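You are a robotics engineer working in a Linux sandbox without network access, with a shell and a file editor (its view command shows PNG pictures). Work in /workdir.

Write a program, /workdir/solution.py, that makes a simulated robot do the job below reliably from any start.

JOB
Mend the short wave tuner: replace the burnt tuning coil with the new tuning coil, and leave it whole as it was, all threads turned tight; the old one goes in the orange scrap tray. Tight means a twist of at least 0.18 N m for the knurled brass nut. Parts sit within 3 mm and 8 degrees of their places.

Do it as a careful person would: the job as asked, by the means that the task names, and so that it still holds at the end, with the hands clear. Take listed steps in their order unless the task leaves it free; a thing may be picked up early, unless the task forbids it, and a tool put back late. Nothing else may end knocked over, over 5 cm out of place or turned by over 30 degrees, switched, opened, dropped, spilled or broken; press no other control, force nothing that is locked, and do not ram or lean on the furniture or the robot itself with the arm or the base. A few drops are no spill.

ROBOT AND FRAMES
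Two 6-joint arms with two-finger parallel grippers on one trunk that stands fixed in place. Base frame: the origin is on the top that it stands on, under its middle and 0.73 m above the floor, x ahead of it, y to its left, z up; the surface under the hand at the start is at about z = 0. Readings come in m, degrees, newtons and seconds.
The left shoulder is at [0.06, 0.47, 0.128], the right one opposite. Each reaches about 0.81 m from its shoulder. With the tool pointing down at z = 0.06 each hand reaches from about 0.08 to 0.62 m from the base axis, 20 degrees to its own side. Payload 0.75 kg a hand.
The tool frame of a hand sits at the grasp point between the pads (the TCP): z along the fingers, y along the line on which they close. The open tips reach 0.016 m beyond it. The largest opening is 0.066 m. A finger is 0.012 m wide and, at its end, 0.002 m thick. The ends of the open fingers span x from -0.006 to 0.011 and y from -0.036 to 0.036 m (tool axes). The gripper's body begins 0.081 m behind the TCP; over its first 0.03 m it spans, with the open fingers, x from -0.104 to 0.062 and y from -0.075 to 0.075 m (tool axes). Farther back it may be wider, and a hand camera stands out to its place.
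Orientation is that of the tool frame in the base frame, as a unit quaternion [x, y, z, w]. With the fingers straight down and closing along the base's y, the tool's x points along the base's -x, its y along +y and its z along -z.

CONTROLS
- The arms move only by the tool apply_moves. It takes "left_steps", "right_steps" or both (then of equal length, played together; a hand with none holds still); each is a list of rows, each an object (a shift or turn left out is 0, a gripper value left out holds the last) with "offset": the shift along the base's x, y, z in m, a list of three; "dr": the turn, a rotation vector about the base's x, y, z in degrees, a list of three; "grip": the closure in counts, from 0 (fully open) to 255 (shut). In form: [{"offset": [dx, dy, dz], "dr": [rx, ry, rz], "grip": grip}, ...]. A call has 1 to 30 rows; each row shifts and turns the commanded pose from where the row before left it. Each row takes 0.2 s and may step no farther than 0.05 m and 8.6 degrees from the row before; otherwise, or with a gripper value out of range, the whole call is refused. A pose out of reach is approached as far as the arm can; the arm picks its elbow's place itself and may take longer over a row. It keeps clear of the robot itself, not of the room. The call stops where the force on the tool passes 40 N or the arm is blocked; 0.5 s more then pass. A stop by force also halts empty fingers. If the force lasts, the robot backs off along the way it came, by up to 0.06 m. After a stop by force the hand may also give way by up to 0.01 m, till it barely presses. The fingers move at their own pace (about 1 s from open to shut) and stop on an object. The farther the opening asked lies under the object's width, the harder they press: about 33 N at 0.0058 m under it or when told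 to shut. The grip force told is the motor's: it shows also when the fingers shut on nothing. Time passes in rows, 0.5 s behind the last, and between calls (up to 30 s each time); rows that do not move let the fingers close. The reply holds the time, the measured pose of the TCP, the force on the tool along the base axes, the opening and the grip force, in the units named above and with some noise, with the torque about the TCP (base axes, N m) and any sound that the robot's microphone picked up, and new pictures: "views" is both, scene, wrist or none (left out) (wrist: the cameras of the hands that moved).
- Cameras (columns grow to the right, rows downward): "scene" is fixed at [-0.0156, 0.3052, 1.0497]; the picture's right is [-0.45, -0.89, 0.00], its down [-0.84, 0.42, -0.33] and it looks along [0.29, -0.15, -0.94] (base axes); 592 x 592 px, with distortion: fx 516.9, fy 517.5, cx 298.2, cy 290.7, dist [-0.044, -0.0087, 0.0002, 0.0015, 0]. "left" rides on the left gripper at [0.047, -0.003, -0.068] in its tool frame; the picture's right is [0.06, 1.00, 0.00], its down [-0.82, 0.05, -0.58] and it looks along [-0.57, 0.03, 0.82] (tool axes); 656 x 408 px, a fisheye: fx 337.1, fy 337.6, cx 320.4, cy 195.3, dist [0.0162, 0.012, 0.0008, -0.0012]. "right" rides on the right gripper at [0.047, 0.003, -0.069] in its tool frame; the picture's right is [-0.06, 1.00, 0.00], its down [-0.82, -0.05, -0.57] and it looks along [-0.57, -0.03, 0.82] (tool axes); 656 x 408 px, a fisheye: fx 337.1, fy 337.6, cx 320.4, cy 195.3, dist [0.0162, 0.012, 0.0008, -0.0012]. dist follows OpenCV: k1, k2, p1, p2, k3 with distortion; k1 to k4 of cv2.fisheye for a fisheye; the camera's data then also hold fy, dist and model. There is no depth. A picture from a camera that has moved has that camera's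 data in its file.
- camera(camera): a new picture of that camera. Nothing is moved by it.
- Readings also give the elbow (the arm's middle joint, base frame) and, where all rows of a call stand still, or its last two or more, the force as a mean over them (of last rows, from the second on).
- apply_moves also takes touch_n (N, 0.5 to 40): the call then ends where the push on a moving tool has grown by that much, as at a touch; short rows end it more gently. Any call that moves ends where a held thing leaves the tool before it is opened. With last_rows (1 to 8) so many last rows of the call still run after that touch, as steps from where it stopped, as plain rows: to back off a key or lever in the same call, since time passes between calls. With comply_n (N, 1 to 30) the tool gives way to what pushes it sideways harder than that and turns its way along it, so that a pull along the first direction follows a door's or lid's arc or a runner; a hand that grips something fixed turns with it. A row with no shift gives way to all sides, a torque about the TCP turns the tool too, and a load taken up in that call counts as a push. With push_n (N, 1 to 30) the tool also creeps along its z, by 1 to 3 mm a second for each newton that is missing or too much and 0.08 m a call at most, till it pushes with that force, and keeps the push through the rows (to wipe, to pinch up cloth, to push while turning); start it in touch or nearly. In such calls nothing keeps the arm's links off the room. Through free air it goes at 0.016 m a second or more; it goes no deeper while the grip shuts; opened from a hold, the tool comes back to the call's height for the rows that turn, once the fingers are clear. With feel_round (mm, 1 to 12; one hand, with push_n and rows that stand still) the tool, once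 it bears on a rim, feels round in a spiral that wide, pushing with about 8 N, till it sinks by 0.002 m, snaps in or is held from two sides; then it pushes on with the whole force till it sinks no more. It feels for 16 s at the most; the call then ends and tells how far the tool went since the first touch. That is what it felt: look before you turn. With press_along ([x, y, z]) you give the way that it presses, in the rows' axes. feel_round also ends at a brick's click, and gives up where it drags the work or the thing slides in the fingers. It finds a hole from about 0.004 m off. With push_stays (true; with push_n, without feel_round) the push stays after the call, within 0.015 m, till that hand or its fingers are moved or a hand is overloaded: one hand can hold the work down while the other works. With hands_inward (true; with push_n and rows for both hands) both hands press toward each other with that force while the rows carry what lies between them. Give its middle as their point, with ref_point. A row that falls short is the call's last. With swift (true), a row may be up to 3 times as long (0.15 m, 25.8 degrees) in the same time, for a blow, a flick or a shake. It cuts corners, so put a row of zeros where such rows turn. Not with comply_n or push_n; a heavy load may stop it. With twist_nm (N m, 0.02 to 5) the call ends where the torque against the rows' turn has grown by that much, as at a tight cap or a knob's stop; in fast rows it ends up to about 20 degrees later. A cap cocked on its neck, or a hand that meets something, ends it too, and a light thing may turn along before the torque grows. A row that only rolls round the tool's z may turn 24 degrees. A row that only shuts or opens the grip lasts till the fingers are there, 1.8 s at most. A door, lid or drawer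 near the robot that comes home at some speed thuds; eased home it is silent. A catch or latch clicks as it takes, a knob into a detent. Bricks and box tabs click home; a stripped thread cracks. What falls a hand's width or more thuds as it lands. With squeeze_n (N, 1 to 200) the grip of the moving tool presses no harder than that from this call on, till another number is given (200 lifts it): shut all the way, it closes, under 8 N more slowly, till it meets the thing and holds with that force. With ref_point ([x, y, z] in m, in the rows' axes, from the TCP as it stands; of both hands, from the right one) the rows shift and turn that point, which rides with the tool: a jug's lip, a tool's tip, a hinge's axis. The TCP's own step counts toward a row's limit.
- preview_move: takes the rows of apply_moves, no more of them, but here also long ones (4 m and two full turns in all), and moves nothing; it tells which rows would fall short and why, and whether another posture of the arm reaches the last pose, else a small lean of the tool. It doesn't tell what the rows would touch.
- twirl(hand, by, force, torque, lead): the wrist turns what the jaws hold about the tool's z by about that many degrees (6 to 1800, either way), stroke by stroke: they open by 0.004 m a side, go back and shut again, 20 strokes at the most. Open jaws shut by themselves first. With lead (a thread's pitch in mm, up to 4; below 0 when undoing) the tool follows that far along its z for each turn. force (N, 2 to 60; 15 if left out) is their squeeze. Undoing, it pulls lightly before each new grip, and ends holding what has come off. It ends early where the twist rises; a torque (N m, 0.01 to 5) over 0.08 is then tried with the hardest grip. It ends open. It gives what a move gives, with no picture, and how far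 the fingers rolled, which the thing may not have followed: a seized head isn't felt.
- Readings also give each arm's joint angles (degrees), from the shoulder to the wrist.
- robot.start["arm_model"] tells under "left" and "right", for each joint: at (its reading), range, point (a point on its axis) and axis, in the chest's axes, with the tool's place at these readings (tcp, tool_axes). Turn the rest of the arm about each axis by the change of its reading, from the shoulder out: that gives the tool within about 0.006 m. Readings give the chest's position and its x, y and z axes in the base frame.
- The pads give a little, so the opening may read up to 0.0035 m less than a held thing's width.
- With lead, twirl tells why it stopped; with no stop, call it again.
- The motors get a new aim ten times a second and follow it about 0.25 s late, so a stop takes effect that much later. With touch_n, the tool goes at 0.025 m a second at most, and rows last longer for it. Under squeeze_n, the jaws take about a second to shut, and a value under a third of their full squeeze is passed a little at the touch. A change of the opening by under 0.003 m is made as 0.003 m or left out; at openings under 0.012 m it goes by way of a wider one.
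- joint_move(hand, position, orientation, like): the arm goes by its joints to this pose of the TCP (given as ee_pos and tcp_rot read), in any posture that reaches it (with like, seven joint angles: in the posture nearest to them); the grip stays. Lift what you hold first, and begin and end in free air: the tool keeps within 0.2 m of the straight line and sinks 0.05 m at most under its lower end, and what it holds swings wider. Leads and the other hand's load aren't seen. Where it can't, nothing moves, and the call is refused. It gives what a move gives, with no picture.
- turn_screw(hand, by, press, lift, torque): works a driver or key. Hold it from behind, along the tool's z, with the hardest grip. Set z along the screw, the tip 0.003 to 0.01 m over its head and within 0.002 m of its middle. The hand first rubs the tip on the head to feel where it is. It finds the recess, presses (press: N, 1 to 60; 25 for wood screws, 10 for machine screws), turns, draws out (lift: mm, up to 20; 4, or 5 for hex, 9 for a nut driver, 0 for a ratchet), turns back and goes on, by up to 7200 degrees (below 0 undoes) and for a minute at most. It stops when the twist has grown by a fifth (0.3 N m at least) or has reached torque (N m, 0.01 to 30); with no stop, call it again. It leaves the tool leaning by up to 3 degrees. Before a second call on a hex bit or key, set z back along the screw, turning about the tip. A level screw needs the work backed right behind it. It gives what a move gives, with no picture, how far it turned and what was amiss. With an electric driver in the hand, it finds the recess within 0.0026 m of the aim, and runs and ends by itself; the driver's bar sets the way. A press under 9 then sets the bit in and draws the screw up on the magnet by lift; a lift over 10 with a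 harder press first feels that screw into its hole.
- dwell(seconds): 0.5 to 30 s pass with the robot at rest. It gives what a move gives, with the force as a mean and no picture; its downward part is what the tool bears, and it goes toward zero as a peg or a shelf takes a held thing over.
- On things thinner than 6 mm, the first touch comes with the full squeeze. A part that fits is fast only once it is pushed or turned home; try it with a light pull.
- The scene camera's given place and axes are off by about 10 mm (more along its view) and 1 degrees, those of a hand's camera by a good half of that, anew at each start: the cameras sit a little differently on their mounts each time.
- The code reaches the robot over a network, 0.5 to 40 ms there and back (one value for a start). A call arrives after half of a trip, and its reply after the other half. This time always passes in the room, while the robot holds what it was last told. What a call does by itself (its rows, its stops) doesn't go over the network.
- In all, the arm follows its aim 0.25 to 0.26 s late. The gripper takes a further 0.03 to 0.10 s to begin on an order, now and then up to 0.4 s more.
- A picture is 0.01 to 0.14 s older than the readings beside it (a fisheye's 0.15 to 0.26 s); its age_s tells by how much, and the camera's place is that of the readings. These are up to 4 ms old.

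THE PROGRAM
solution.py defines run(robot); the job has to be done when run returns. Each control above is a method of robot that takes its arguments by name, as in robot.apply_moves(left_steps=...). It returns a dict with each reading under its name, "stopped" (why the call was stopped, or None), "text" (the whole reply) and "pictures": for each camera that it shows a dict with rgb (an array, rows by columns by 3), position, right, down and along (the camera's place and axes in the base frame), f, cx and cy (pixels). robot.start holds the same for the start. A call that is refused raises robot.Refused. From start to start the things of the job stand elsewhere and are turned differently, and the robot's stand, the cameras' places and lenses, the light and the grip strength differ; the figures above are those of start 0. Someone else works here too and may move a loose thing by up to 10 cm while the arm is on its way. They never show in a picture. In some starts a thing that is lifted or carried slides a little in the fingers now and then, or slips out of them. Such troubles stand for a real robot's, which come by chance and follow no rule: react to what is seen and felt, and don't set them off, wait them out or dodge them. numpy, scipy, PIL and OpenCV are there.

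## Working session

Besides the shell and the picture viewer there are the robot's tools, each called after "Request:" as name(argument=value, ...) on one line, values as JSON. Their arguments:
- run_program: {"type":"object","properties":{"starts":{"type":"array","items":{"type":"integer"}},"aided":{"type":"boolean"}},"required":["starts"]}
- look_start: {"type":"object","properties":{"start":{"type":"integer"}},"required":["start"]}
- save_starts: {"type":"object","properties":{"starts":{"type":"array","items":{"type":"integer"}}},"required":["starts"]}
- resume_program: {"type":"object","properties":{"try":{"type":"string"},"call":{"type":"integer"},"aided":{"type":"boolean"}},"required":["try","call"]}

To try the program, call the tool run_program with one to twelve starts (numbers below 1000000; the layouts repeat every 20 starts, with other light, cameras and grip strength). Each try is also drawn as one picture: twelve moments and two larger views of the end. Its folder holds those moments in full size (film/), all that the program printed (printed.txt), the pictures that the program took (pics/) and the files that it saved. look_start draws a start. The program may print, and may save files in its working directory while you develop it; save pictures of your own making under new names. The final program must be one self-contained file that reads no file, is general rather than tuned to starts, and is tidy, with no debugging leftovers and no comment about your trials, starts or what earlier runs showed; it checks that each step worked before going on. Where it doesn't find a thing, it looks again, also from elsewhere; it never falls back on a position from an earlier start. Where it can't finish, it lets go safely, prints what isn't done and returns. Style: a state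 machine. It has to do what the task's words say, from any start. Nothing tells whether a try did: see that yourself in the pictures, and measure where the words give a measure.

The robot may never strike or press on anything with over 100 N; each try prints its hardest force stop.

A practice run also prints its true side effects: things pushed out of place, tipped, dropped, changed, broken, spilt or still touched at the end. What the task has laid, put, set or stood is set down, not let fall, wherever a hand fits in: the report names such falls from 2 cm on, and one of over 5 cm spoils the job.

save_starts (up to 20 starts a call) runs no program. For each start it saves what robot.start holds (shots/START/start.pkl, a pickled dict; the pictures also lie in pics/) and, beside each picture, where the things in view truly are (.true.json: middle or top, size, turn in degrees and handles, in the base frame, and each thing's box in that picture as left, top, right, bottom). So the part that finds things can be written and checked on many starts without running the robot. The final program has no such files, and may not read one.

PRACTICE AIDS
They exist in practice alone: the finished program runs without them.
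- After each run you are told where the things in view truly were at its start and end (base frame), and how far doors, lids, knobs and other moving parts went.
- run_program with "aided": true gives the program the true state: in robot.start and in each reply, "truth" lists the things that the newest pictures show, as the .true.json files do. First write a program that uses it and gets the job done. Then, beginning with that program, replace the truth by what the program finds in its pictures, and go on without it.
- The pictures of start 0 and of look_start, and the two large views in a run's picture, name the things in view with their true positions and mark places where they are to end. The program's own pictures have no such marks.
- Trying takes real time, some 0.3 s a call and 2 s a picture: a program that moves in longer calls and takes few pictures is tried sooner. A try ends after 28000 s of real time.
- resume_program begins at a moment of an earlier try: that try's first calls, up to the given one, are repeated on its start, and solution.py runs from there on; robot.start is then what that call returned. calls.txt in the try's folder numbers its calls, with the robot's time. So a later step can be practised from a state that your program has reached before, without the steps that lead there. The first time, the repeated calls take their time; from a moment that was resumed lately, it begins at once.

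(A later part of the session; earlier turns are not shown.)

```bash
cd /workdir/dev; cat p3_vision.py p4_things.py
```

```text
# ---------------------------------------------------------------- pictures

BOARD_COLOUR = np.array([0.49, 0.645, 0.765], np.float32)
SWELLING = 0.4  # pixels
# A finger's outline from its far edge over the tip to its near edge; y counts from the pad.
FINGER = np.array([[-18.5, 4.74, -30], [-1.28, -0.14, 16.43], [8.83, 0.14, 17.11], [15.65, 18.3, -20]]) * MM

# Points on a thing's outline, the outline's direction, the way out of the thing, and a
# test of the colours inside and outside.
Edges = namedtuple("Edges", "points along outward test")
Fit = namedtuple("Fit", "pose information found share")
NO_FIT = Fit(None, None, 0, 0.0)


def camera_pose(picture):
    axes = np.transpose([picture["right"], picture["down"], picture["along"]])
    return Pose(picture["position"], Rotation.from_matrix(axes).as_matrix())


def blueness(colour):
    return (colour[..., 2] - colour[..., 0]) / (colour.sum(-1) + 0.05)


def greenness(colour):
    return (colour[..., 1] - (colour[..., 0] + colour[..., 2]) / 2) / (colour.sum(-1) + 0.05)


def brightness(colour):
    return colour.mean(-1)


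def finger_outline(width, side):
    return (FINGER + Y * width / 2) * [1, side, 1]


class View:
    """A hand camera's picture, balanced by the board's blue, and the camera's pose."""

    def __init__(self, picture, arm, gain=None):
        self.arm, self.q, self.width = arm, arm.q, arm.width
        self.focal = np.array([picture["f"], picture["fy"]])
        self.centre = np.array([picture["cx"], picture["cy"]])
        self.lens = np.r_[np.array(picture["dist"])[3::-1], 1]
        image = picture["rgb"].astype(np.float32) / 255
        self.size = np.array(image.shape[1::-1])
        self.gain = self.balance(image, gain)
        self.image = image * self.gain
        self.covered = np.zeros(image.shape[:2], np.uint8)
        self.place()

    @staticmethod
    def balance(image, before):
        colours = cv2.blur(image, (5, 5))[::3, ::3].reshape(-1, 3)
        blue = blueness(colours)
        least = max(0.05, 0.6 * np.percentile(blue, 95))
        board = colours[(blue > least) & (brightness(colours) > 0.25)]
        if before is not None and len(board) < 0.06 * len(colours):
            return before
        return BOARD_COLOUR / np.median(board, 0) if len(board) else np.ones(3, np.float32)

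    def place(self):
        """Takes the camera's pose, and what the fingers hide, from the arm's calibration."""
        self.tool = self.arm.true_chain(self.q)[0]
        self.pose = self.tool @ self.arm.mount
        self.hidden = self.covered.copy()
        for side in (1, -1):
            far, tip, near, back = self.tool @ finger_outline(self.width, side)
            shares = np.linspace(0, 1, 12)[:, None]
            rim = self.project(np.vstack([tip + (far - tip) * 1.8 * shares[::-1], near + (back - near) * 1.75 * shares]))
            outer = 2 * self.size[0] * np.sign(rim[-1, 0] - rim[12, 0])
            rim = np.vstack([rim, rim[-1] + [outer, 0], rim[-1] + [outer, 2000], rim[0] + [0, 2000]])
            cv2.fillPoly(self.hidden, [rim.round().astype(np.int32)], 1)
        self.hidden = cv2.dilate(self.hidden, np.ones((7, 7), np.uint8))

    def cover(self, points):
        """Counts what lies behind the hull of these points as hidden."""
        cv2.fillConvexPoly(self.covered, cv2.convexHull(self.project(points).round().astype(np.int32)), 1)
        self.place()

    def uncover(self):
        self.covered[:] = 0
        self.place()

    def project(self, points):
        local = (points - self.pose.p) @ self.pose.R
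        off_axis = norm(local[..., :2]) + 1e-12
        angle = np.arctan2(off_axis, local[..., 2])
        radius = angle * np.polyval(self.lens, np.minimum(angle, 1.6) ** 2)
        return local[..., :2] * (radius / off_axis)[..., None] * self.focal + self.centre

    def rays(self, pixels):
        flat = (pixels - self.centre) / self.focal
        radius = angle = norm(flat) + 1e-12
        for _ in range(6):
            angle = radius / np.polyval(self.lens, angle ** 2)
        local = np.concatenate([flat * (np.sin(angle) / radius)[..., None], np.cos(angle)[..., None]], -1)
        return local @ self.pose.R.T

    def at_height(self, pixels, z):
        rays = self.rays(pixels)
        return self.pose.p + rays * ((z - self.pose.p[2]) / np.minimum(rays[..., 2], -0.02))[..., None]

    def reach(self, point, doubt):
        """How many pixels a search has to cover for a thing at `point` with this covariance."""
        return max(7.0, 1.5 * np.sqrt(np.trace(doubt[:3, :3])) * self.focal[0] / norm(point - self.pose.p))

    def shows(self, pixels, hiding=True):
        inside = ((pixels > 3) & (pixels < self.size - 4)).all(-1)
        if hiding:
            index = np.clip(pixels, 0, self.size - 1).astype(int)
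            inside &= self.hidden[index[..., 1], index[..., 0]] == 0
        return inside

    def colours(self, pixels):
        flat = np.asarray(pixels, np.float32).reshape(len(pixels), -1, 2)
        sampled = cv2.remap(self.image, flat, None, cv2.INTER_LINEAR, borderMode=cv2.BORDER_REPLICATE)
        return sampled.reshape(pixels.shape[:-1] + (3,))

    def crossings(self, pixels, normals, reach, test):
        """Offsets along the normals at which edges pass `test`; infinite where there is none."""
        offsets = np.arange(-reach - 3, reach + 3.01, 0.5)
        lines = pixels[:, None] + offsets[:, None] * normals[:, None]
        aside = 1.2 * (normals[:, ::-1] * [1, -1])[:, None]
        colours = (self.colours(lines - aside) + self.colours(lines) + self.colours(lines + aside)) / 3
        slope = norm(gaussian_filter1d(colours, 1.5, axis=1, order=1))
        before, after = np.roll(slope, 1, 1), np.roll(slope, -1, 1)
        peaks = (slope >= before) & (slope > after) & (slope > 0.008) & (np.abs(offsets) <= reach)
        peaks &= slope > 0.6 * cv2.dilate(slope, np.ones((1, 11), np.uint8))
        peaks &= test(np.roll(colours, 5, 1), np.roll(colours, -5, 1))
        finer = 0.25 * (before - after) / np.minimum(before - 2 * slope + after, -1e-9)
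        return np.where(peaks, offsets + finer, np.inf)


def measure(view, outline, pose, reach, hiding):
    """For each outline point in sight: how a move or a swelling shifts it, and the edges near it."""
    rows, offsets = [np.zeros((0, 7))], [np.zeros((0, int(4 * reach) + 13))]
    for edges in outline(pose.inv() @ view.pose.p):
        points = pose @ edges.points
        pixels = view.project(points)
        seen = view.shows(pixels, hiding)
        if not seen.any():
            continue
        points, pixels = points[seen], pixels[seen]
        slopes = np.stack([view.project(points + 1e-5 * e) - pixels for e in np.eye(3)], -1) / 1e-5
        along, outward = (np.einsum("nij,nj->ni", slopes, v[seen] @ pose.R.T) for v in (edges.along, edges.outward))
        normals = unit(along[:, ::-1] * [1, -1])
        normals *= np.sign((normals * outward).sum(1))[:, None]
        pull = np.einsum("ni,nij->nj", normals, slopes)
        rows.append(np.c_[pull, cross(points - pose.p, pull), np.ones(len(pull))])
        offsets.append(view.crossings(pixels, normals, reach, edges.test))
    return np.vstack(rows), np.vstack(offsets)


def fit(view, outline, guess, doubt, reach, hiding=True):
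    """The pose near `guess` (covariance `doubt`) at which an outline lies on the picture's edges.

    Blur and glare make things look a little larger or smaller; that swelling is fitted too.
    """
    pose, swelling, prior = guess, 0.0, block_diag(np.linalg.inv(doubt), SWELLING ** -2)
    for reach in [r for r in (48, 32, 20, 12, 7, 4) if r <= reach] + [3, 3]:
        rows, offsets = measure(view, outline, pose, reach, hiding)
        change, noise = np.r_[np.zeros(6), swelling], max(0.6, reach / 6)
        for scale in np.geomspace(reach * 0.7, max(0.8, reach / 5), 6):
            misses = offsets - (rows @ change)[:, None]
            misses = np.clip(misses[np.arange(len(rows)), np.abs(misses).argmin(1)], -1e3, 1e3)
            weights = 1 / (1 + (misses / scale) ** 2) ** 2 / noise ** 2
            information = rows.T @ (rows * weights[:, None])
            change += np.linalg.solve(information + prior,
                                      rows.T @ (weights * misses) - prior @ (np.r_[pose.change_from(guess), 0] + change))
        pose, swelling = pose.moved(change[:6]), change[6]
    found = int((np.abs(misses) < 1.2).sum())
    lost = np.outer(information[6, :6], information[6, :6]) / (information + prior)[6, 6]
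    return Fit(pose, information[:6, :6] - lost, found, found / max(len(rows), 1))


def match(view, outline, pose, shifts, depth):
    """Scores each shift of a thing from `pose` by the colours `depth` inside and outside its outline."""
    score = np.zeros(len(shifts))
    for edges in outline(pose.inv() @ view.pose.p):
        if len(edges.points):
            points, along, outward = pose @ edges.points[::2], edges.along[::2] @ pose.R.T, edges.outward[::2] @ pose.R.T
            across = unit(cross(along, points - view.pose.p))
            across *= depth * np.sign((across * outward).sum(1))[:, None]
            inside, outside = (view.project(points + side * across + shifts[:, None]) for side in (-1, 1))
            passed = edges.test(view.colours(inside), view.colours(outside))
            score += ((view.shows(inside) & view.shows(outside)) * (passed - 0.25)).sum(1)
    return score


def merit(found):
    return found.found * found.share


def best_fit(view, outline, guesses, shifts, depth, doubt, keep=4):
    """The best fit from the `keep` most promising of the guesses, each tried at all shifts."""
    scores = [match(view, outline, guess, shifts, depth) for guess in guesses]
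    ranked = sorted(zip(scores, guesses), key=lambda pair: -pair[0].max())[:keep]
    starts = [guess + shifts[score.argmax()] for score, guess in ranked]
    fits = [fit(view, outline, start, doubt, view.reach(start.p, spread(depth, 0))) for start in starts]
    return max(fits, key=merit)


def grid(u, v, count):
    steps = np.arange(-count, count + 1)
    return (steps[:, None, None] * u + steps[:, None] * v).reshape(-1, 3)


def segment(a, b, outward, test, step=4 * MM):
    count = max(2, int(norm(b - a) / step))
    points = a + (np.arange(count)[:, None] + 0.5) / count * (b - a)
    return Edges(points, np.tile(unit(b - a), (count, 1)), np.tile(outward, (count, 1)), test)


def ring(radius, z, test, count=48):
    angles = np.arange(count) * 2 * np.pi / count
    outward = np.stack([np.cos(angles), np.sin(angles), 0 * angles], 1)
    return Edges(radius * outward + Z * z, cross(Z, outward), outward, test)


def only(edges, keep):
    return Edges(edges.points[keep], edges.along[keep], edges.outward[keep], edges.test)


def half_ring(eye, radius, z, test, near, count=48):
    """The half of a cylinder's rim that faces the eye, or the other half."""
    edges = ring(radius, z, test, count)
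    facing = (unit(eye[:2] - edges.points[:, :2]) * edges.outward[:, :2]).sum(1)
    return only(edges, facing > 0.12 if near else facing < -0.12)


def flanks(eye, radius, low, high, test, step=2 * MM):
    """The two straight sides of a cylinder round the z axis."""
    if norm(eye[:2]) < 1.05 * radius:
        return []
    aside = np.arccos(radius / norm(eye[:2]))
    outwards = [level(heading(eye) + side * aside) for side in (1, -1)]
    return [segment(radius * o + Z * low, radius * o + Z * high, o, test, step) for o in outwards]


def seam(eye, radius, z, outward, test):
    """The visible half of a circle on a cylinder's side."""
    edges = half_ring(eye, radius, z, test, True)
    return edges._replace(outward=np.tile(outward, (len(edges.points), 1)))


def cylinder_outline(eye, radius, low, high, test, step=2 * MM):
    """The silhouette of a cylinder round the z axis: its top end, its bottom end and its sides."""
    rims = [half_ring(eye, radius, z, test, False) if (eye[2] - z) * way > 0 else seam(eye, radius, z, way * Z, test)
            for z, way in ((high, 1), (low, -1))]
    return rims + flanks(eye, radius, low, high, test, step)


def box_outline(eye, low, high, rounding, test):
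    """The silhouette of a box with rounded edges."""
    low, high, edges = low + rounding, high - rounding, []
    for k, s, t in product(range(3), (-1, 1), (-1, 1)):
        i, j = (k + 1) % 3, (k + 2) % 3
        a = low.copy()
        a[i], a[j] = (high if s > 0 else low)[i], (high if t > 0 else low)[j]
        sight = eye - a
        if (sight[i] * s > rounding) != (sight[j] * t > rounding):
            along = np.eye(3)[k]
            outward = unit(cross(along, sight))
            outward *= np.sign(outward[i] * s + outward[j] * t)
            a += rounding * outward
            edges.append(segment(a, a + along * (high - low), outward, test))
    return edges


# ---------------------------------------------------------------- the things

# The tuner's frame has its origin under the rod, at the height of the base frame.
BOARD_TOP, TRAY_FLOOR, DECK, ROD_TOP = 0.010, 0.014, 0.056, 0.141
ROD_RADIUS = 2.9 * MM
CAPACITOR = np.array([[-0.025, 0.08, DECK], [0.035, 0.12, 0.094]])


def is_board(colour):
    return blueness(colour) > 0.1


def is_case(colour):
    return (np.abs(blueness(colour) - 0.03) < 0.045) & (np.abs(brightness(colour) - 0.45) < 0.22)


def is_brass(colour):
    return (blueness(colour) < np.where(brightness(colour) > 0.85, -0.025, -0.08)) & (greenness(colour) > 0.022)


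def is_orange(colour):
    return (blueness(colour) < -0.22) & (greenness(colour) < -0.01)


def is_wood(colour):
    return (np.abs(blueness(colour) + 0.17) < 0.1) & (np.abs(greenness(colour) - 0.005) < 0.022)


def is_pale(colour):
    return (np.abs(blueness(colour)) < 0.075) & (brightness(colour) > 0.5)


def is_burnt(colour):
    return (brightness(colour) < 0.33 + 0.2 * (blueness(colour) < -0.03)) & (np.abs(blueness(colour) + 0.06) < 0.11)


def is_metal(colour):
    return (np.abs(blueness(colour) - 0.02) < 0.09) & (brightness(colour) > 0.33)


def is_grey(colour):
    return (np.abs(blueness(colour) - 0.01) < 0.09) & (brightness(colour) > 0.24)


def ends(colour):
    """The test for an edge at which a colour ends."""
    return lambda inside, outside: colour(inside) & ~colour(outside)


def meets(colour, other):
    return lambda inside, outside: colour(inside) & other(outside)


def pale_edge(inside, outside):
    return is_pale(inside) & (norm(inside - outside) > 0.16)


def grey_edge(inside, outside):
    return is_grey(inside) & ((norm(inside - outside) > 0.16) | is_board(outside))


def mirror_edge(inside, outside):
    return (is_grey(inside) | is_board(inside)) & (norm(inside - outside) > 0.07)


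def mouth_edge(inside, outside):
    return (brightness(inside) < 0.36) & (brightness(outside) > brightness(inside) + 0.1)


def winding_edge(inside, outside):
    return (blueness(inside) < -0.06) & (blueness(outside) > blueness(inside) + 0.12)


def hole_edge(inside, outside):
    return is_metal(inside) & ((brightness(outside) < 0.7 * brightness(inside)) | is_brass(outside) | is_board(outside))


def finger_edge(inside, outside):
    return (brightness(inside) < 0.33) & (brightness(outside) > brightness(inside) + 0.12)


def fingers(width):
    def outline(eye):
        edges = []
        for side in (1, -1):
            corners = finger_outline(width, side)
            for a, b in zip(corners, corners[1:]):
                edges.append(segment(a + 0.07 * (b - a), b - 0.07 * (b - a), a + b - 2 * corners.mean(0),
                                     finger_edge, 1.5 * MM))
        return edges
    return outline


def thread_edge(inside, outside):
    return is_brass(inside) & (norm(inside - outside) > 0.07)


def faces(eye, z, way):
    """Whether the eye looks on to an end face at height z that is turned `way`, up or down."""
    return way * (eye[2] - z) > 0.25 * norm(eye)


def bore(radius, z, test):
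    rim = ring(radius, z, test, 20)
    return rim._replace(outward=-rim.outward)


def hole(eye, radius=3.66 * MM, test=hole_edge):
    """The rim of the bore in a part's top face."""
    return [bore(radius, 0.0, test)] if faces(eye, 0.0, 1) else []


class Block:
    """A box that stands on the board."""

    def __init__(self, name, colour, low, high, rounding, test):
        self.name, self.colour, self.rounding, self.test = name, colour, rounding, test
        self.low, self.high = np.array(low), np.array(high)
        self.size = min(self.high[:2] - self.low[:2]) / 2
        self.doubt = spread([self.size / 5, self.size / 5, 3 * MM], [1 * DEG, 1 * DEG, 8 * DEG])

    def outline(self, eye):
        return box_outline(eye, self.low, self.high, self.rounding, self.test)

    def solid(self, pose):
        return Box(pose, self.low, self.high)

    def rests(self, view, pixel, ground):
        """The poses in which the thing would show at `pixel`."""
        middle = view.at_height(pixel, self.high[2]) - Z * self.high[2]
        centred = Pose((self.low + self.high) * [-0.5, -0.5, 0])
        return [upright(middle, yaw) @ centred for yaw in np.arange(-90, 270, 12) * DEG]


class Part:
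    """A round part; its frame lies in the middle of its top face, with z out of that face.

    The rod enters its bore at the depth `mouth`.  Laid on the rod, its top comes
    to the height `loose`, and pressed or screwed down to the height `home`.
    """

    pins, squeeze = 0.0, 200
    doubt = spread([4 * MM, 4 * MM, 2.5 * MM], [1.5 * DEG, 1.5 * DEG, 8 * DEG])

    def __init__(self):
        self.size = self.radius
        self.length = self.height + self.pins

    def held_outline(self, eye):
        return self.outline(eye)

    def solid(self, pose):
        return Cylinder(pose, self.radius, -self.length, 0)

    def surface(self, pose):
        """Points all over the part."""
        depths = np.linspace(0, self.length, 2 + int(self.length / 0.02))
        return pose @ np.vstack([ring(r, -depth, None, count).points for depth in depths
                                 for r, count in ((self.radius, 16), (self.radius / 2, 4))])

    def grasp(self, tilt, beyond):
        """The tool's pose in the part's frame, with the grip point `beyond` the tool's centre."""
        return pointing(-Z * self.grip_depth, 0.0, tilt) @ Pose(-Z * beyond)

    def standing(self, place):
        return Pose(place + Z * self.length)

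    def middle(self, pose):
        return pose @ (-Z * self.length / 2)

    def flipped(self, pose):
        return pose @ Pose(-Z * self.height, turn(Y * np.pi))

    def lying(self, place, way):
        """The part on its side over `place`, with its top towards the heading `way`."""
        return Pose(place + Z * self.radius + level(way) * self.length / 2, turn(Z * way) @ turn(Y * np.pi / 2))

    def rests(self, view, pixel, ground):
        """The poses in which the part would show at `pixel`."""
        top, side = (view.at_height(pixel, ground + rise) - Z * rise for rise in (self.length, self.radius))
        return ([self.standing(top), Pose(top, turn(Y * np.pi))]
                + [self.lying(side, way) for way in np.arange(0, 360, 15) * DEG])


class Nut(Part):
    name, colour = "nut", staticmethod(is_brass)
    radius, height, grip_depth, beyonds = 12.6 * MM, 13 * MM, 5 * MM, (12 * MM, 15 * MM)
    mouth, home, loose = 13 * MM, ROD_TOP, ROD_TOP + 5.5 * MM

    def outline(self, eye):
        edges = cylinder_outline(eye, self.radius, -9.8 * MM, 0, ends(is_brass)) + hole(eye, 3.2 * MM, thread_edge)
        if faces(eye, -self.height, -1):
            edges += [bore(3.2 * MM, -self.height, thread_edge), ring(8.6 * MM, -self.height, meets(is_brass, is_brass), 32)]
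        return edges


class Can(Part):
    name, colour = "can", staticmethod(is_pale)
    radius, height, grip_depth, beyonds = 26.05 * MM, 72 * MM, 20 * MM, (7 * MM,)
    mouth, home, loose, squeeze = 2 * MM, 0.128, 0.128, 14

    def held_outline(self, eye):
        return self.outline(eye, mirror_edge)

    def outline(self, eye, test=grey_edge):
        edges = cylinder_outline(eye, self.radius, -self.height, 0, test, 5 * MM)
        if faces(eye, 0.0, 1):
            edges[0] = ring(self.radius, 0, test, 64)
        if faces(eye, -self.height, -1):
            edges[1] = ring(self.radius - 1 * MM, -self.height, mouth_edge, 64)
        return edges + hole(eye)


class Coil(Part):
    radius, height, grip_depth, beyonds = 16 * MM, 52 * MM, 19 * MM, (7 * MM, 11 * MM, 14 * MM)
    mouth, home, loose, pins = 52 * MM, 0.118, 0.126, 8 * MM


class NewCoil(Coil):
    name, colour = "new coil", staticmethod(is_orange)

    def outline(self, eye):
        first, last, joint = -12 * MM, -44 * MM, meets(is_grey, is_orange)
        return (cylinder_outline(eye, self.radius, -self.height, 0, grey_edge)[:2] + hole(eye)
                + flanks(eye, self.radius, first, 0, grey_edge) + flanks(eye, self.radius, -self.height, last, grey_edge)
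                + flanks(eye, self.radius + 0.3 * MM, last, first, winding_edge)
                + [seam(eye, self.radius, first, -Z, joint), seam(eye, self.radius, last, Z, joint)])


class BurntCoil(Coil):
    name, colour = "burnt coil", staticmethod(is_burnt)

    def outline(self, eye):
        return cylinder_outline(eye, self.radius, -self.height, 0, ends(is_burnt))


NUT, CAN, NEW, BURNT = Nut(), Can(), NewCoil(), BurntCoil()
TUNER = Block("tuner", is_case, (-0.06, -0.055, 0.016), (0.06, 0.135, DECK), 4 * MM, meets(is_case, is_board))
TRAY = Block("scrap tray", is_orange, (-0.05, -0.065, BOARD_TOP), (0.05, 0.065, 0.04), 4 * MM, ends(is_orange))
STAND = Block("coil stand", is_wood, (-0.025, -0.025, BOARD_TOP), (0.025, 0.025, 0.02), 0.5 * MM, ends(is_wood))


def rod_outline(eye, low):
    """The rod from its chamfered tip down to the height `low`."""
    high = ROD_TOP - 1.8 * MM
    return (flanks(eye, ROD_RADIUS, low, high, ends(is_brass), max(0.8 * MM, (high - low) / 20))
            + [half_ring(eye, 1.9 * MM, ROD_TOP, ends(is_brass), False, 20)])


def stripe_heading(view, pose):
    """The heading of the red stripe on a coil's top face, which lies over its pins; or None."""
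    angles, radii = np.arange(0, 360) * DEG, np.linspace(6, 13, 8) * MM
    flat = radii[:, None] * np.stack([np.cos(angles), np.sin(angles), 0 * angles], 1)[:, None]
    pixels = view.project(upright(pose.p) @ flat)
    colours = view.colours(pixels)
    redness = np.where(view.shows(pixels) & ~is_brass(colours), -greenness(colours) - blueness(colours) / 3, np.nan)
    redness = np.nan_to_num(redness - np.nanmedian(redness)).mean(1)
    profile = gaussian_filter1d(redness[:180] + redness[180:], 3, mode="wrap")
    weights = np.maximum(profile - profile.max() / 2, 0)
    return np.angle(weights @ np.exp(2j * angles[:180])) / 2 if profile.max() > 0.04 else None


def patches(view, thing, count=5):
    """Pixels in the middle of patches that have about the thing's colour and size."""
    mask = thing.colour(cv2.blur(view.image, (3, 3))).astype(np.uint8)
    mask = cv2.morphologyEx(mask, cv2.MORPH_CLOSE, np.ones((5, 5), np.uint8)) * (view.hidden == 0)
    depth = cv2.distanceTransform(np.pad(mask, 1), cv2.DIST_L2, 5)[1:-1, 1:-1]
    peaks = (depth > 2.5) & (depth == cv2.dilate(depth, np.ones((15, 15), np.uint8)))
    pixels = np.argwhere(peaks)[:, ::-1].astype(float)
    places = view.at_height(pixels, 0.03)
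    sizes = depth[peaks] * norm(places - view.pose.p) / view.focal[0] / thing.size
    chosen = []
    for k in np.argsort(np.abs(sizes - 0.9)):
        apart = all(norm(places[k] - places[other]) > 1.3 * thing.size for other in chosen)
        if apart and 0.25 < sizes[k] < 2.2 and norm(places[k] - view.pose.p) < 0.6:
            chosen.append(k)
    return pixels[chosen[:count]]


def search(view, thing, outline, guesses, doubt):
    """The best fit of a thing at or near one of the guessed poses, which may be far off."""
    step = max(2.5 * MM, thing.size / 6)
    return best_fit(view, outline, guesses, grid(X * step, Y * step, int(thing.size / step)), step, doubt)
```

```bash
cd /workdir/dev; cat p5_survey.py p6_room.py p7_bench.py
```

```text
# ---------------------------------------------------------------- calibration

PICTURE_NOISE = spread(0.2 * MM, 0.06 * DEG)


class Survey:
    """A Kalman filter for where the tuner stands and how far the arms' readings are off."""

    def __init__(self, robot):
        self.robot = robot
        self.tuner, self.knows_tuner = Pose(), False
        self.covariance = np.diag(np.r_[ERROR_SIZES, ERROR_SIZES, 0, 0, 0] ** 2)
        self.last_posture = {arm: arm.q for arm in robot.arms}

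    def own(self, arm):
        first = len(ERROR_SIZES) * self.robot.arms.index(arm)
        return np.arange(first, first + len(ERROR_SIZES))

    def loosen(self, shift=3 * MM, angle=2 * DEG):
        """Allows for the tuner having been moved."""
        self.covariance[-3:, -3:] += np.diag([shift, shift, angle]) ** 2

    def slopes(self, view, point, of_fingers=False):
        """How the unknowns move a sighted pose away from where it is expected."""
        rows = np.zeros((6, len(self.covariance)))
        rows[:, self.own(view.arm)] = view.arm.sensitivity(view.q, point)
        if of_fingers:
            rows[:, self.own(view.arm)[:-6]] = 0
        else:
            rows[[0, 1, 5], [-3, -2, -1]] = -1
        return rows

    def note(self, view, found, of_fingers=False):
        """Takes in one sighting, unless it is far from all that is known."""
        to_camera = lever(found.pose.p - view.pose.p)
        noise = np.linalg.inv(found.information / 3 + np.eye(6)) + to_camera @ PICTURE_NOISE @ to_camera.T
        relative, taken = view.pose.inv() @ found.pose, np.zeros(len(self.covariance))
        for attempt in range(3):
            seen = view.pose @ relative
            rows = self.slopes(view, seen.p, of_fingers)
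            miss = (view.tool if of_fingers else self.tuner).change_from(seen) + rows @ taken
            weight = np.linalg.inv(rows @ self.covariance @ rows.T + noise)
            if attempt == 0 and miss @ weight @ miss > 60:
                return False
            gain = self.covariance @ rows.T @ weight
            step, taken = gain @ miss - taken, gain @ miss
            for arm in self.robot.arms:
                arm.errors = arm.errors + step[self.own(arm)]
            self.tuner = self.tuner.moved(np.r_[step[-3:-1], 0, 0, 0, step[-1]])
            view.place()
        self.covariance -= gain @ rows @ self.covariance
        self.covariance = (self.covariance + self.covariance.T) / 2
        return True

    def see_fingers(self, view):
        found = fit(view, fingers(view.width), view.tool, spread(5 * MM, 0.5 * DEG), 32, hiding=False)
        return found.share > 0.4 and self.note(view, found, of_fingers=True)

    def doubt(self, view, point):
        """Covariance of the tuner's pose, at `point`, as this view's camera would see it."""
        rows = self.slopes(view, point)
        rows[:, -3:] = lever(point - self.tuner.p) @ rows[:, -3:]
        return rows @ self.covariance @ rows.T

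    def drift(self, view):
        """Allows for the readings' errors changing a little with the posture."""
        drifting = self.own(view.arm)[:9]
        travel = min(norm(view.q - self.last_posture[view.arm]), 2.0)
        self.covariance[drifting, drifting] += travel * (0.03 * ERROR_SIZES[:9]) ** 2
        self.last_posture[view.arm] = view.q

    def see_tuner(self, view, outline):
        """Fits the tuner's outline near its known place and takes in the result."""
        doubt = 4 * self.doubt(view, self.tuner.p) + spread(1 * MM, 0.4 * DEG)
        found = fit(view, outline, self.tuner, doubt, view.reach(self.tuner.p + Z * DECK, doubt))
        return found.found >= 25 and found.share > 0.45 and self.note(view, found)

    def find_tuner(self, view, outline):
        """Searches the whole view for the tuner and takes it to stand where it shows."""
        guesses = [guess for pixel in patches(view, TUNER, 3) for guess in TUNER.rests(view, pixel, 0.0)]
        if self.knows_tuner:
            guesses = [guess for guess in guesses if guess.R[:, 0] @ self.tuner.R[:, 0] > 0.3]
        if not guesses:
            return False
        found = search(view, TUNER, outline, guesses, 4 * self.doubt(view, guesses[0].p) + TUNER.doubt)
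        if found.found < 70 or found.share < 0.5:
            return False
        self.tuner, self.knows_tuner = upright(found.pose.p * [1, 1, 0], heading(found.pose.R[:, 0])), True
        self.loosen(0.05, 20 * DEG)
        return self.note(view, found)


# ---------------------------------------------------------------- free space

# Spheres (x, y, z, radius) that cover a finger, y counted from its pad, and the rest of a hand.
FINGER_SPHERES = np.array([[1, 1.5, 14, 3], [6, 1.5, 14, 3], [-1, 3, 6, 4], [6, 3, 6, 4], [-3, 4, -3, 5], [7, 4, -3, 5],
                           [-8, 8, -18, 9], [9, 8, -18, 9], [-12, 15, -42, 15], [15, 15, -42, 15],
                           [0, 20, -68, 22]]) * MM
HAND_SPHERES = np.array([[0, -58, -95, 23], [0, -29, -95, 24], [0, 0, -95, 24], [0, 29, -95, 24], [0, 58, -95, 23],
                         [51, 0, -75, 18], [32, 0, -100, 20], [-58, 0, -120, 27], [-88, 8, -120, 27],
                         [-88, -8, -120, 27], [0, 0, -135, 40], [0, 0, -200, 40]]) * MM

Box = namedtuple("Box", "pose low high")
Cylinder = namedtuple("Cylinder", "pose radius low high")


def distance(solid, points):
    """How far the points are outside a box or cylinder; negative inside."""
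    local = (points - solid.pose.p) @ solid.pose.R
    if isinstance(solid, Box):
        beyond = np.maximum(solid.low - local, local - solid.high)
    else:
        beyond = np.stack([norm(local[:, :2]) - solid.radius,
                           np.maximum(solid.low - local[:, 2], local[:, 2] - solid.high)], 1)
    return norm(np.maximum(beyond, 0)) + np.minimum(beyond.max(1), 0)


def finger_spheres(width):
    finger = FINGER_SPHERES + [0, width / 2, 0, 0]
    return np.vstack([finger, finger * [1, -1, 1, 1]])


def hand_spheres(arm):
    """Spheres that cover the hand as it is now, and what it holds."""
    load = arm.held.part.surface(arm.held.grasp.inv()) if arm.held else np.zeros((0, 3))
    return np.vstack([finger_spheres(arm.width), HAND_SPHERES, np.c_[load, np.zeros(len(load))]])


def cloud(arm, postures, spheres):
    """The hand's spheres and the forearm's, in the base frame, at all the postures."""
    rows = []
    for q in postures:
        tool, joints, _ = arm.true_chain(q)
        rows += [np.c_[tool @ spheres[:, :3], spheres[:, 3]], np.c_[np.linspace(joints[4], joints[2], 6)[1:], [0.04] * 5]]
    return np.vstack(rows)


def hand_cloud(arm, poses, width):
    return cloud(arm, arm.postures(poses), np.vstack([finger_spheres(width), HAND_SPHERES]))


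def cloud_gap(one, other):
    return (cdist(one[:, :3], other[:, :3]) - one[:, 3:] - other[:, 3]).min()


def clearance(arm, postures, spheres, solids, other=None):
    """The least gap, over the postures, between the arm and the solids or the other arm."""
    swept = cloud(arm, postures, spheres)
    gaps = [(distance(solid, swept[:, :3]) - swept[:, 3]).min() for solid in solids]
    if other is not None:
        gaps.append(cloud_gap(swept, cloud(other, [other.q], hand_spheres(other))) - 0.012)
    return min(gaps)


def route(arm, goal, solids, other, margin=0.015):
    """Postures that lead to posture `goal` over all solids, lifted no higher than needed; or None."""
    spheres = hand_spheres(arm)
    ends = clearance(arm, [arm.q, goal], spheres, solids, other)
    lift = np.array([0, -1, 0, 0, 0.7, 0]) * DEG
    for first, second in sorted(product((0, 5, 11, 19, 30), repeat=2), key=sum):
        corners = [arm.q, arm.q + first * lift, goal + second * lift, goal]
        path = [q for a, b in zip(corners, corners[1:]) if (a != b).any()
                for q in np.linspace(a, b, 2 + int(np.abs((b - a) * [2, 2, 1.5, 1, 1, 0.5]).max() / (4 * DEG)))[1:]]
        path = np.clip(path or [goal], *arm.limits.T)
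        if clearance(arm, path, spheres, solids, other) >= min(margin, ends - 1 * MM):
            return list(path)
    return None


def strain_of(arm, poses, width, solids):
    """How awkward a row of nearby tool poses is for the arm; infinite if it is impossible."""
    if poses[0].axis[2] > -0.42:
        return np.inf
    postures = arm.postures(poses)
    ease = min(arm.ease(q) for q in postures)
    if ease < 1 * DEG:
        return np.inf
    finger_gap, hand_gap = (clearance(arm, postures, spheres, solids) for spheres in (finger_spheres(width), HAND_SPHERES))
    if finger_gap < 0.7 * MM or hand_gap < 4 * MM:
        return np.inf
    lacks = np.maximum([(14 * DEG - ease) / (8 * DEG), (20 * MM - hand_gap) / (12 * MM), (3 * MM - finger_gap) / (2 * MM)], 0)
    return lacks @ lacks + 0.3 * (postures[0][5] / np.pi) ** 2 + 0.15 * postures[0][3] ** 2


# ---------------------------------------------------------------- the bench

Hold = namedtuple("Hold", "part grasp")


def load_pose(arm):
    return arm.tool @ arm.held.grasp.inv()


def convincing(found):
    return found.found >= 28 and found.share > 0.5


def plausible(found):
    return found.found >= 22 and found.share > (0.3 if found.found >= 50 else 0.4)


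def likelier(expected, other):
    """The fit at the expected place, unless the other is clearly better."""
    return other if other.share > expected.share + 0.1 and other.found > expected.found else expected


class Bench:
    """What is known of the things on the board, and how pictures keep it up to date."""

    def __init__(self, robot):
        self.survey = Survey(robot)
        self.on_rod = {part: part.home for part in (BURNT, CAN, NUT)}
        self.places, self.gains = {}, {}
        self.robot_posts = [Cylinder(Pose(), 0.08, 0, 1)] + [Cylinder(Pose(arm.shoulder), 0.08, -1, 0.03) for arm in robot.arms]
        self.board = np.array([[np.inf, np.inf], [-np.inf, -np.inf]])

    @property
    def tuner(self):
        return self.survey.tuner

    def pose_of(self, thing):
        return self.tuner + Z * self.on_rod[thing] if thing in self.on_rod else self.places.get(thing)

    def floor(self, places):
        """The height of the board, or of the bench in front of it."""
        return BOARD_TOP * (places[..., 0] > self.board[0, 0])

    def is_on_rod(self, pose):
        return norm((pose.p - self.tuner.p)[:2]) < 9 * MM and pose.axis[2] > 0.9

    def is_home(self, part, within=1.5 * MM):
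        return abs(self.on_rod.get(part, np.inf) - part.home) < within

    def is_in_tray(self, part):
        if part not in self.places or TRAY not in self.places:
            return False
        middle = self.places[TRAY].inv() @ part.middle(self.places[part])
        return bool(((middle > TRAY.low) & (middle < TRAY.high))[:2].all())

    def is_parked(self, part):
        return part in self.places and norm((self.tuner.inv() @ part.middle(self.places[part]))[:2] - PARKING[part]).min() < 0.02

    def forget(self, thing):
        self.on_rod.pop(thing, None)
        self.places.pop(thing, None)

    def note(self, thing, pose):
        self.forget(thing)
        if isinstance(thing, Part) and self.is_on_rod(pose):
            self.on_rod[thing] = max(pose.p[2], thing.home)
        elif isinstance(thing, Part):
            self.places[thing] = pose + Z * max(0, self.floor(thing.middle(pose)) - thing.surface(pose)[:, 2].min())
        else:
            self.places[thing] = upright(pose.p * [1, 1, 0], heading(pose.R[:, 0]))

    def solids(self, without=None):
        """All that a hand must not touch; the things behind the board count as a stepped wall."""
        near, far = min(self.board[0, 0], 0.25), np.clip(self.board[1, 0], 0.45, 0.8)
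        solids = [Box(Pose(), -np.ones(3), np.array([1, 1, 0])),
                  Box(Pose(X * near), np.array([-3 * MM, -1, -1]), np.array([1, 1, BOARD_TOP])), *self.robot_posts,
                  Box(Pose(X * far), np.array([0, -1, 0]), np.array([1, 1, 0.15])),
                  Box(Pose(X * far), np.array([0.07, -1, 0]), np.array([1, 1, 0.28]))]
        if self.survey.knows_tuner:
            solids += [TUNER.solid(self.tuner), Box(self.tuner, *CAPACITOR), Cylinder(self.tuner, ROD_RADIUS, 0, ROD_TOP)]
        for thing in [*self.on_rod, *self.places]:
            if thing is TRAY:
                for low, high in zip(TRAY.low + [[0, 0, 0], [0, 0, 0], [0, 0, 0], [0.096, 0, 0], [0, 0.126, 0]],
                                     TRAY.high - [[0, 0, 0.026], [0.096, 0, 0], [0, 0.126, 0], [0, 0, 0], [0, 0, 0]]):
                    solids.append(Box(self.places[TRAY], low, high))
            elif thing is not without:
                solids.append(thing.solid(self.pose_of(thing)))
        return solids

    def tuner_outline(self, eye):
        edges, top = TUNER.outline(eye), max([0.07, *self.on_rod.values()])
        if top < ROD_TOP - 6 * MM:
            return edges + rod_outline(eye, top + 2 * MM)
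        if self.is_home(CAN):
            edges.append(ring(CAN.radius, CAN.home, pale_edge))
        if self.is_home(NUT, 0.7 * MM):
            edges.append(half_ring(eye, NUT.radius, NUT.home, ends(is_brass), False, 40))
        return edges

    def view(self, picture, arm):
        view = View(picture, arm, self.gains.get(arm))
        self.gains[arm] = view.gain
        self.survey.drift(view)
        return view

    def see_tuner(self, view):
        """Looks for the tuner where it was, then allows for a nudge, then searches the view."""
        survey = self.survey
        if survey.knows_tuner:
            if survey.see_tuner(view, self.tuner_outline):
                return True
            survey.loosen(6 * MM, 3 * DEG)
            if survey.see_tuner(view, self.tuner_outline):
                return True
        return survey.find_tuner(view, self.tuner_outline)

    def see_board(self, view):
        mask = (is_board(cv2.blur(view.image, (5, 5))) & (view.hidden == 0)).astype(np.uint8)
        count, labels, stats, _ = cv2.connectedComponentsWithStats(cv2.erode(mask, np.ones((3, 3), np.uint8)))
        if count > 1 and stats[1:, 4].max() > 12000:
            pixels = np.argwhere(labels == 1 + stats[1:, 4].argmax())[::11, ::-1].astype(float)
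            points = view.at_height(pixels, BOARD_TOP)
            near = points[norm(points - view.pose.p) < 1.8 * view.pose.p[2], :2]
            if len(near) > 100:
                low, high = np.percentile(near, [0.3, 99.7], axis=0)
                self.board = np.array([np.minimum(self.board[0], low), np.maximum(self.board[1], high)])

    def see_hold(self, view):
        """Measures how the held part sits between the fingers, in which it may have slid or swung."""
        part, grasp = view.arm.held
        grip = grasp.inv() @ (-Z * part.grip_depth)
        to_base = np.kron(np.eye(2), view.tool.R) @ lever(grasp.inv().p - grip)
        doubt = to_base @ spread(np.array([2, 0.7, 2]) * MM, np.array([0.8, 4, 0.8]) * DEG) @ to_base.T
        found = as_before = fit(view, part.held_outline, load_pose(view.arm), doubt, 12)
        if found.share < 0.7:
            guesses = [view.tool @ Pose(grip, turn(Y * angle)) @ Pose(-grip) @ grasp.inv()
                       for angle in np.arange(-56, 57, 8) * DEG]
            shifts = grid(view.tool.R[:, 0] * 2.5 * MM, view.tool.axis * 2.5 * MM, int(part.length / (8 * MM)) + 2)
            found = likelier(found, best_fit(view, part.held_outline, guesses, shifts, 2.5 * MM, doubt))
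        if convincing(found):
            view.arm.held = Hold(part, found.pose.inv() @ view.tool)
        view.cover(part.surface(load_pose(view.arm)))
        return convincing(found) or plausible(as_before)

    def fit_on_rod(self, view, part):
        doubt = self.survey.doubt(view, self.pose_of(part).p) + spread([0.4 * MM, 0.4 * MM, 3 * MM], 1 * DEG)
        heights = np.arange(part.home, ROD_TOP + part.mouth + 2 * MM, 2 * MM)
        return best_fit(view, part.outline, [self.tuner + Z * z for z in heights], np.zeros((1, 3)), 2 * MM, doubt, 3)

    def fit_in_place(self, view, thing):
        pose = self.places[thing]
        found = fit(view, thing.outline, pose, thing.doubt, view.reach(pose.p, spread(2 * MM, 0)))
        return found if found.share > 0.7 else likelier(found, search(view, thing, thing.outline, [pose], thing.doubt))

    @staticmethod
    def right_way_round(view, part, found):
        """The fit as it is, unless the part's two ends show clearly that it lies the other way round."""
        flipped = part.flipped(found.pose)
        other = fit(view, part.outline, flipped, part.doubt, view.reach(flipped.p, spread(2 * MM, 0)))
        return other if merit(other) > 1.12 * merit(found) else found

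    def see(self, view, thing):
        """The thing's pose as this view shows it, at its known place or else within a push of it; or None."""
        found = (self.fit_on_rod(view, thing) if thing in self.on_rod
                 else self.fit_in_place(view, thing) if thing in self.places else NO_FIT)
        if not convincing(found):
            guesses = [guess for guess in self.guesses(view, thing) if self.may_be_at(thing, guess.p)]
            other = search(view, thing, thing.outline, guesses, thing.doubt) if guesses else NO_FIT
            found = likelier(found, other) if convincing(other) else found
        if found.found and isinstance(thing, Part) and not self.is_on_rod(found.pose):
            found = self.right_way_round(view, thing, found)
        if not plausible(found):
            return None
        self.note(thing, found.pose)
        return self.places.get(thing, found.pose)

    def refresh(self, view, without=None):
        """Looks again at the loose things whose places are in the view."""
        for thing, pose in list(self.places.items()):
            if thing is not without and norm(pose.p - view.pose.p) < 0.4 and view.shows(view.project(pose.p), thing is not TRAY):
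                self.see(view, thing)

    def guesses(self, view, thing):
        """Poses on the board, on the tuner's deck, on the can and on the rod that would suit the view."""
        ledges = []
        if isinstance(thing, Part):
            yield from (self.tuner + Z * z for z in np.arange(thing.home, ROD_TOP + thing.mouth + 2 * MM, 5 * MM))
            ledges.append((TUNER.solid(self.tuner), DECK))
        if thing is NUT and CAN in self.on_rod:
            ledges.append((CAN.solid(self.pose_of(CAN)), self.on_rod[CAN]))
        for pixel in patches(view, thing):
            yield from thing.rests(view, pixel, self.floor(view.at_height(pixel, 2 * BOARD_TOP)))
            for solid, top in ledges:
                yield from (pose for pose in thing.rests(view, pixel, top)
                            if distance(solid, thing.middle(pose)[None] * [1, 1, 0] + Z * top)[0] < 5 * MM)

    def may_be_at(self, thing, place):
        known = self.pose_of(thing)
        if known is not None and norm((place - known.p)[:2]) > 0.16:
            return False
        return bool(((place[:2] > self.board[0] - [0.1, 0.1]) & (place[:2] < self.board[1] + [0, 0.1])).all())

    def free_spots(self, part, spots):
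        """Those of the spots round the tuner that are level and have room for the part."""
        spots = self.tuner @ np.c_[spots, np.zeros(len(spots))]
        spots[:, 2] = self.floor(spots)
        room = max(part.radius, part.length / 2)
        on_board = ((spots[:, :2] > self.board[0] + room) & (spots[:, :2] < self.board[1] - room)).all(1)
        before_board = (spots[:, 0] < self.board[0, 0] - room - 0.01) & (norm(spots) > 0.195)
        gaps = np.min([distance(solid, spots + Z * 8 * MM) for solid in self.solids(part)[2:]], axis=0)
        return spots[(on_board | before_board) & (gaps > room + 0.018)]


# Places to put parts aside, in the tuner's frame.  The nut goes on the bench, as the board gives under the work.
PARKING = {NUT: [(-0.185, -0.08), (-0.185, 0.08), (-0.185, -0.14), (-0.185, 0.14), (-0.185, -0.21), (-0.185, 0.21),
                 (-0.22, -0.15), (-0.22, 0.15), (-0.105, 0.06), (-0.105, -0.06)],
           CAN: [(-0.1, -0.125), (-0.1, 0.19), (-0.105, -0.09), (-0.105, 0.16), (-0.105, -0.19), (0.115, -0.10), (0.12, 0.06)]}
SPARE_ROOM = [(-0.06, 0.22), (-0.03, -0.115), (0.0, 0.2), (0.04, -0.115), (-0.08, 0.3), (-0.1, -0.125), (0.08, 0.22),
              (0.0, 0.36), (0.11, -0.14), (0.09, 0.32), (-0.11, 0.12)]
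```

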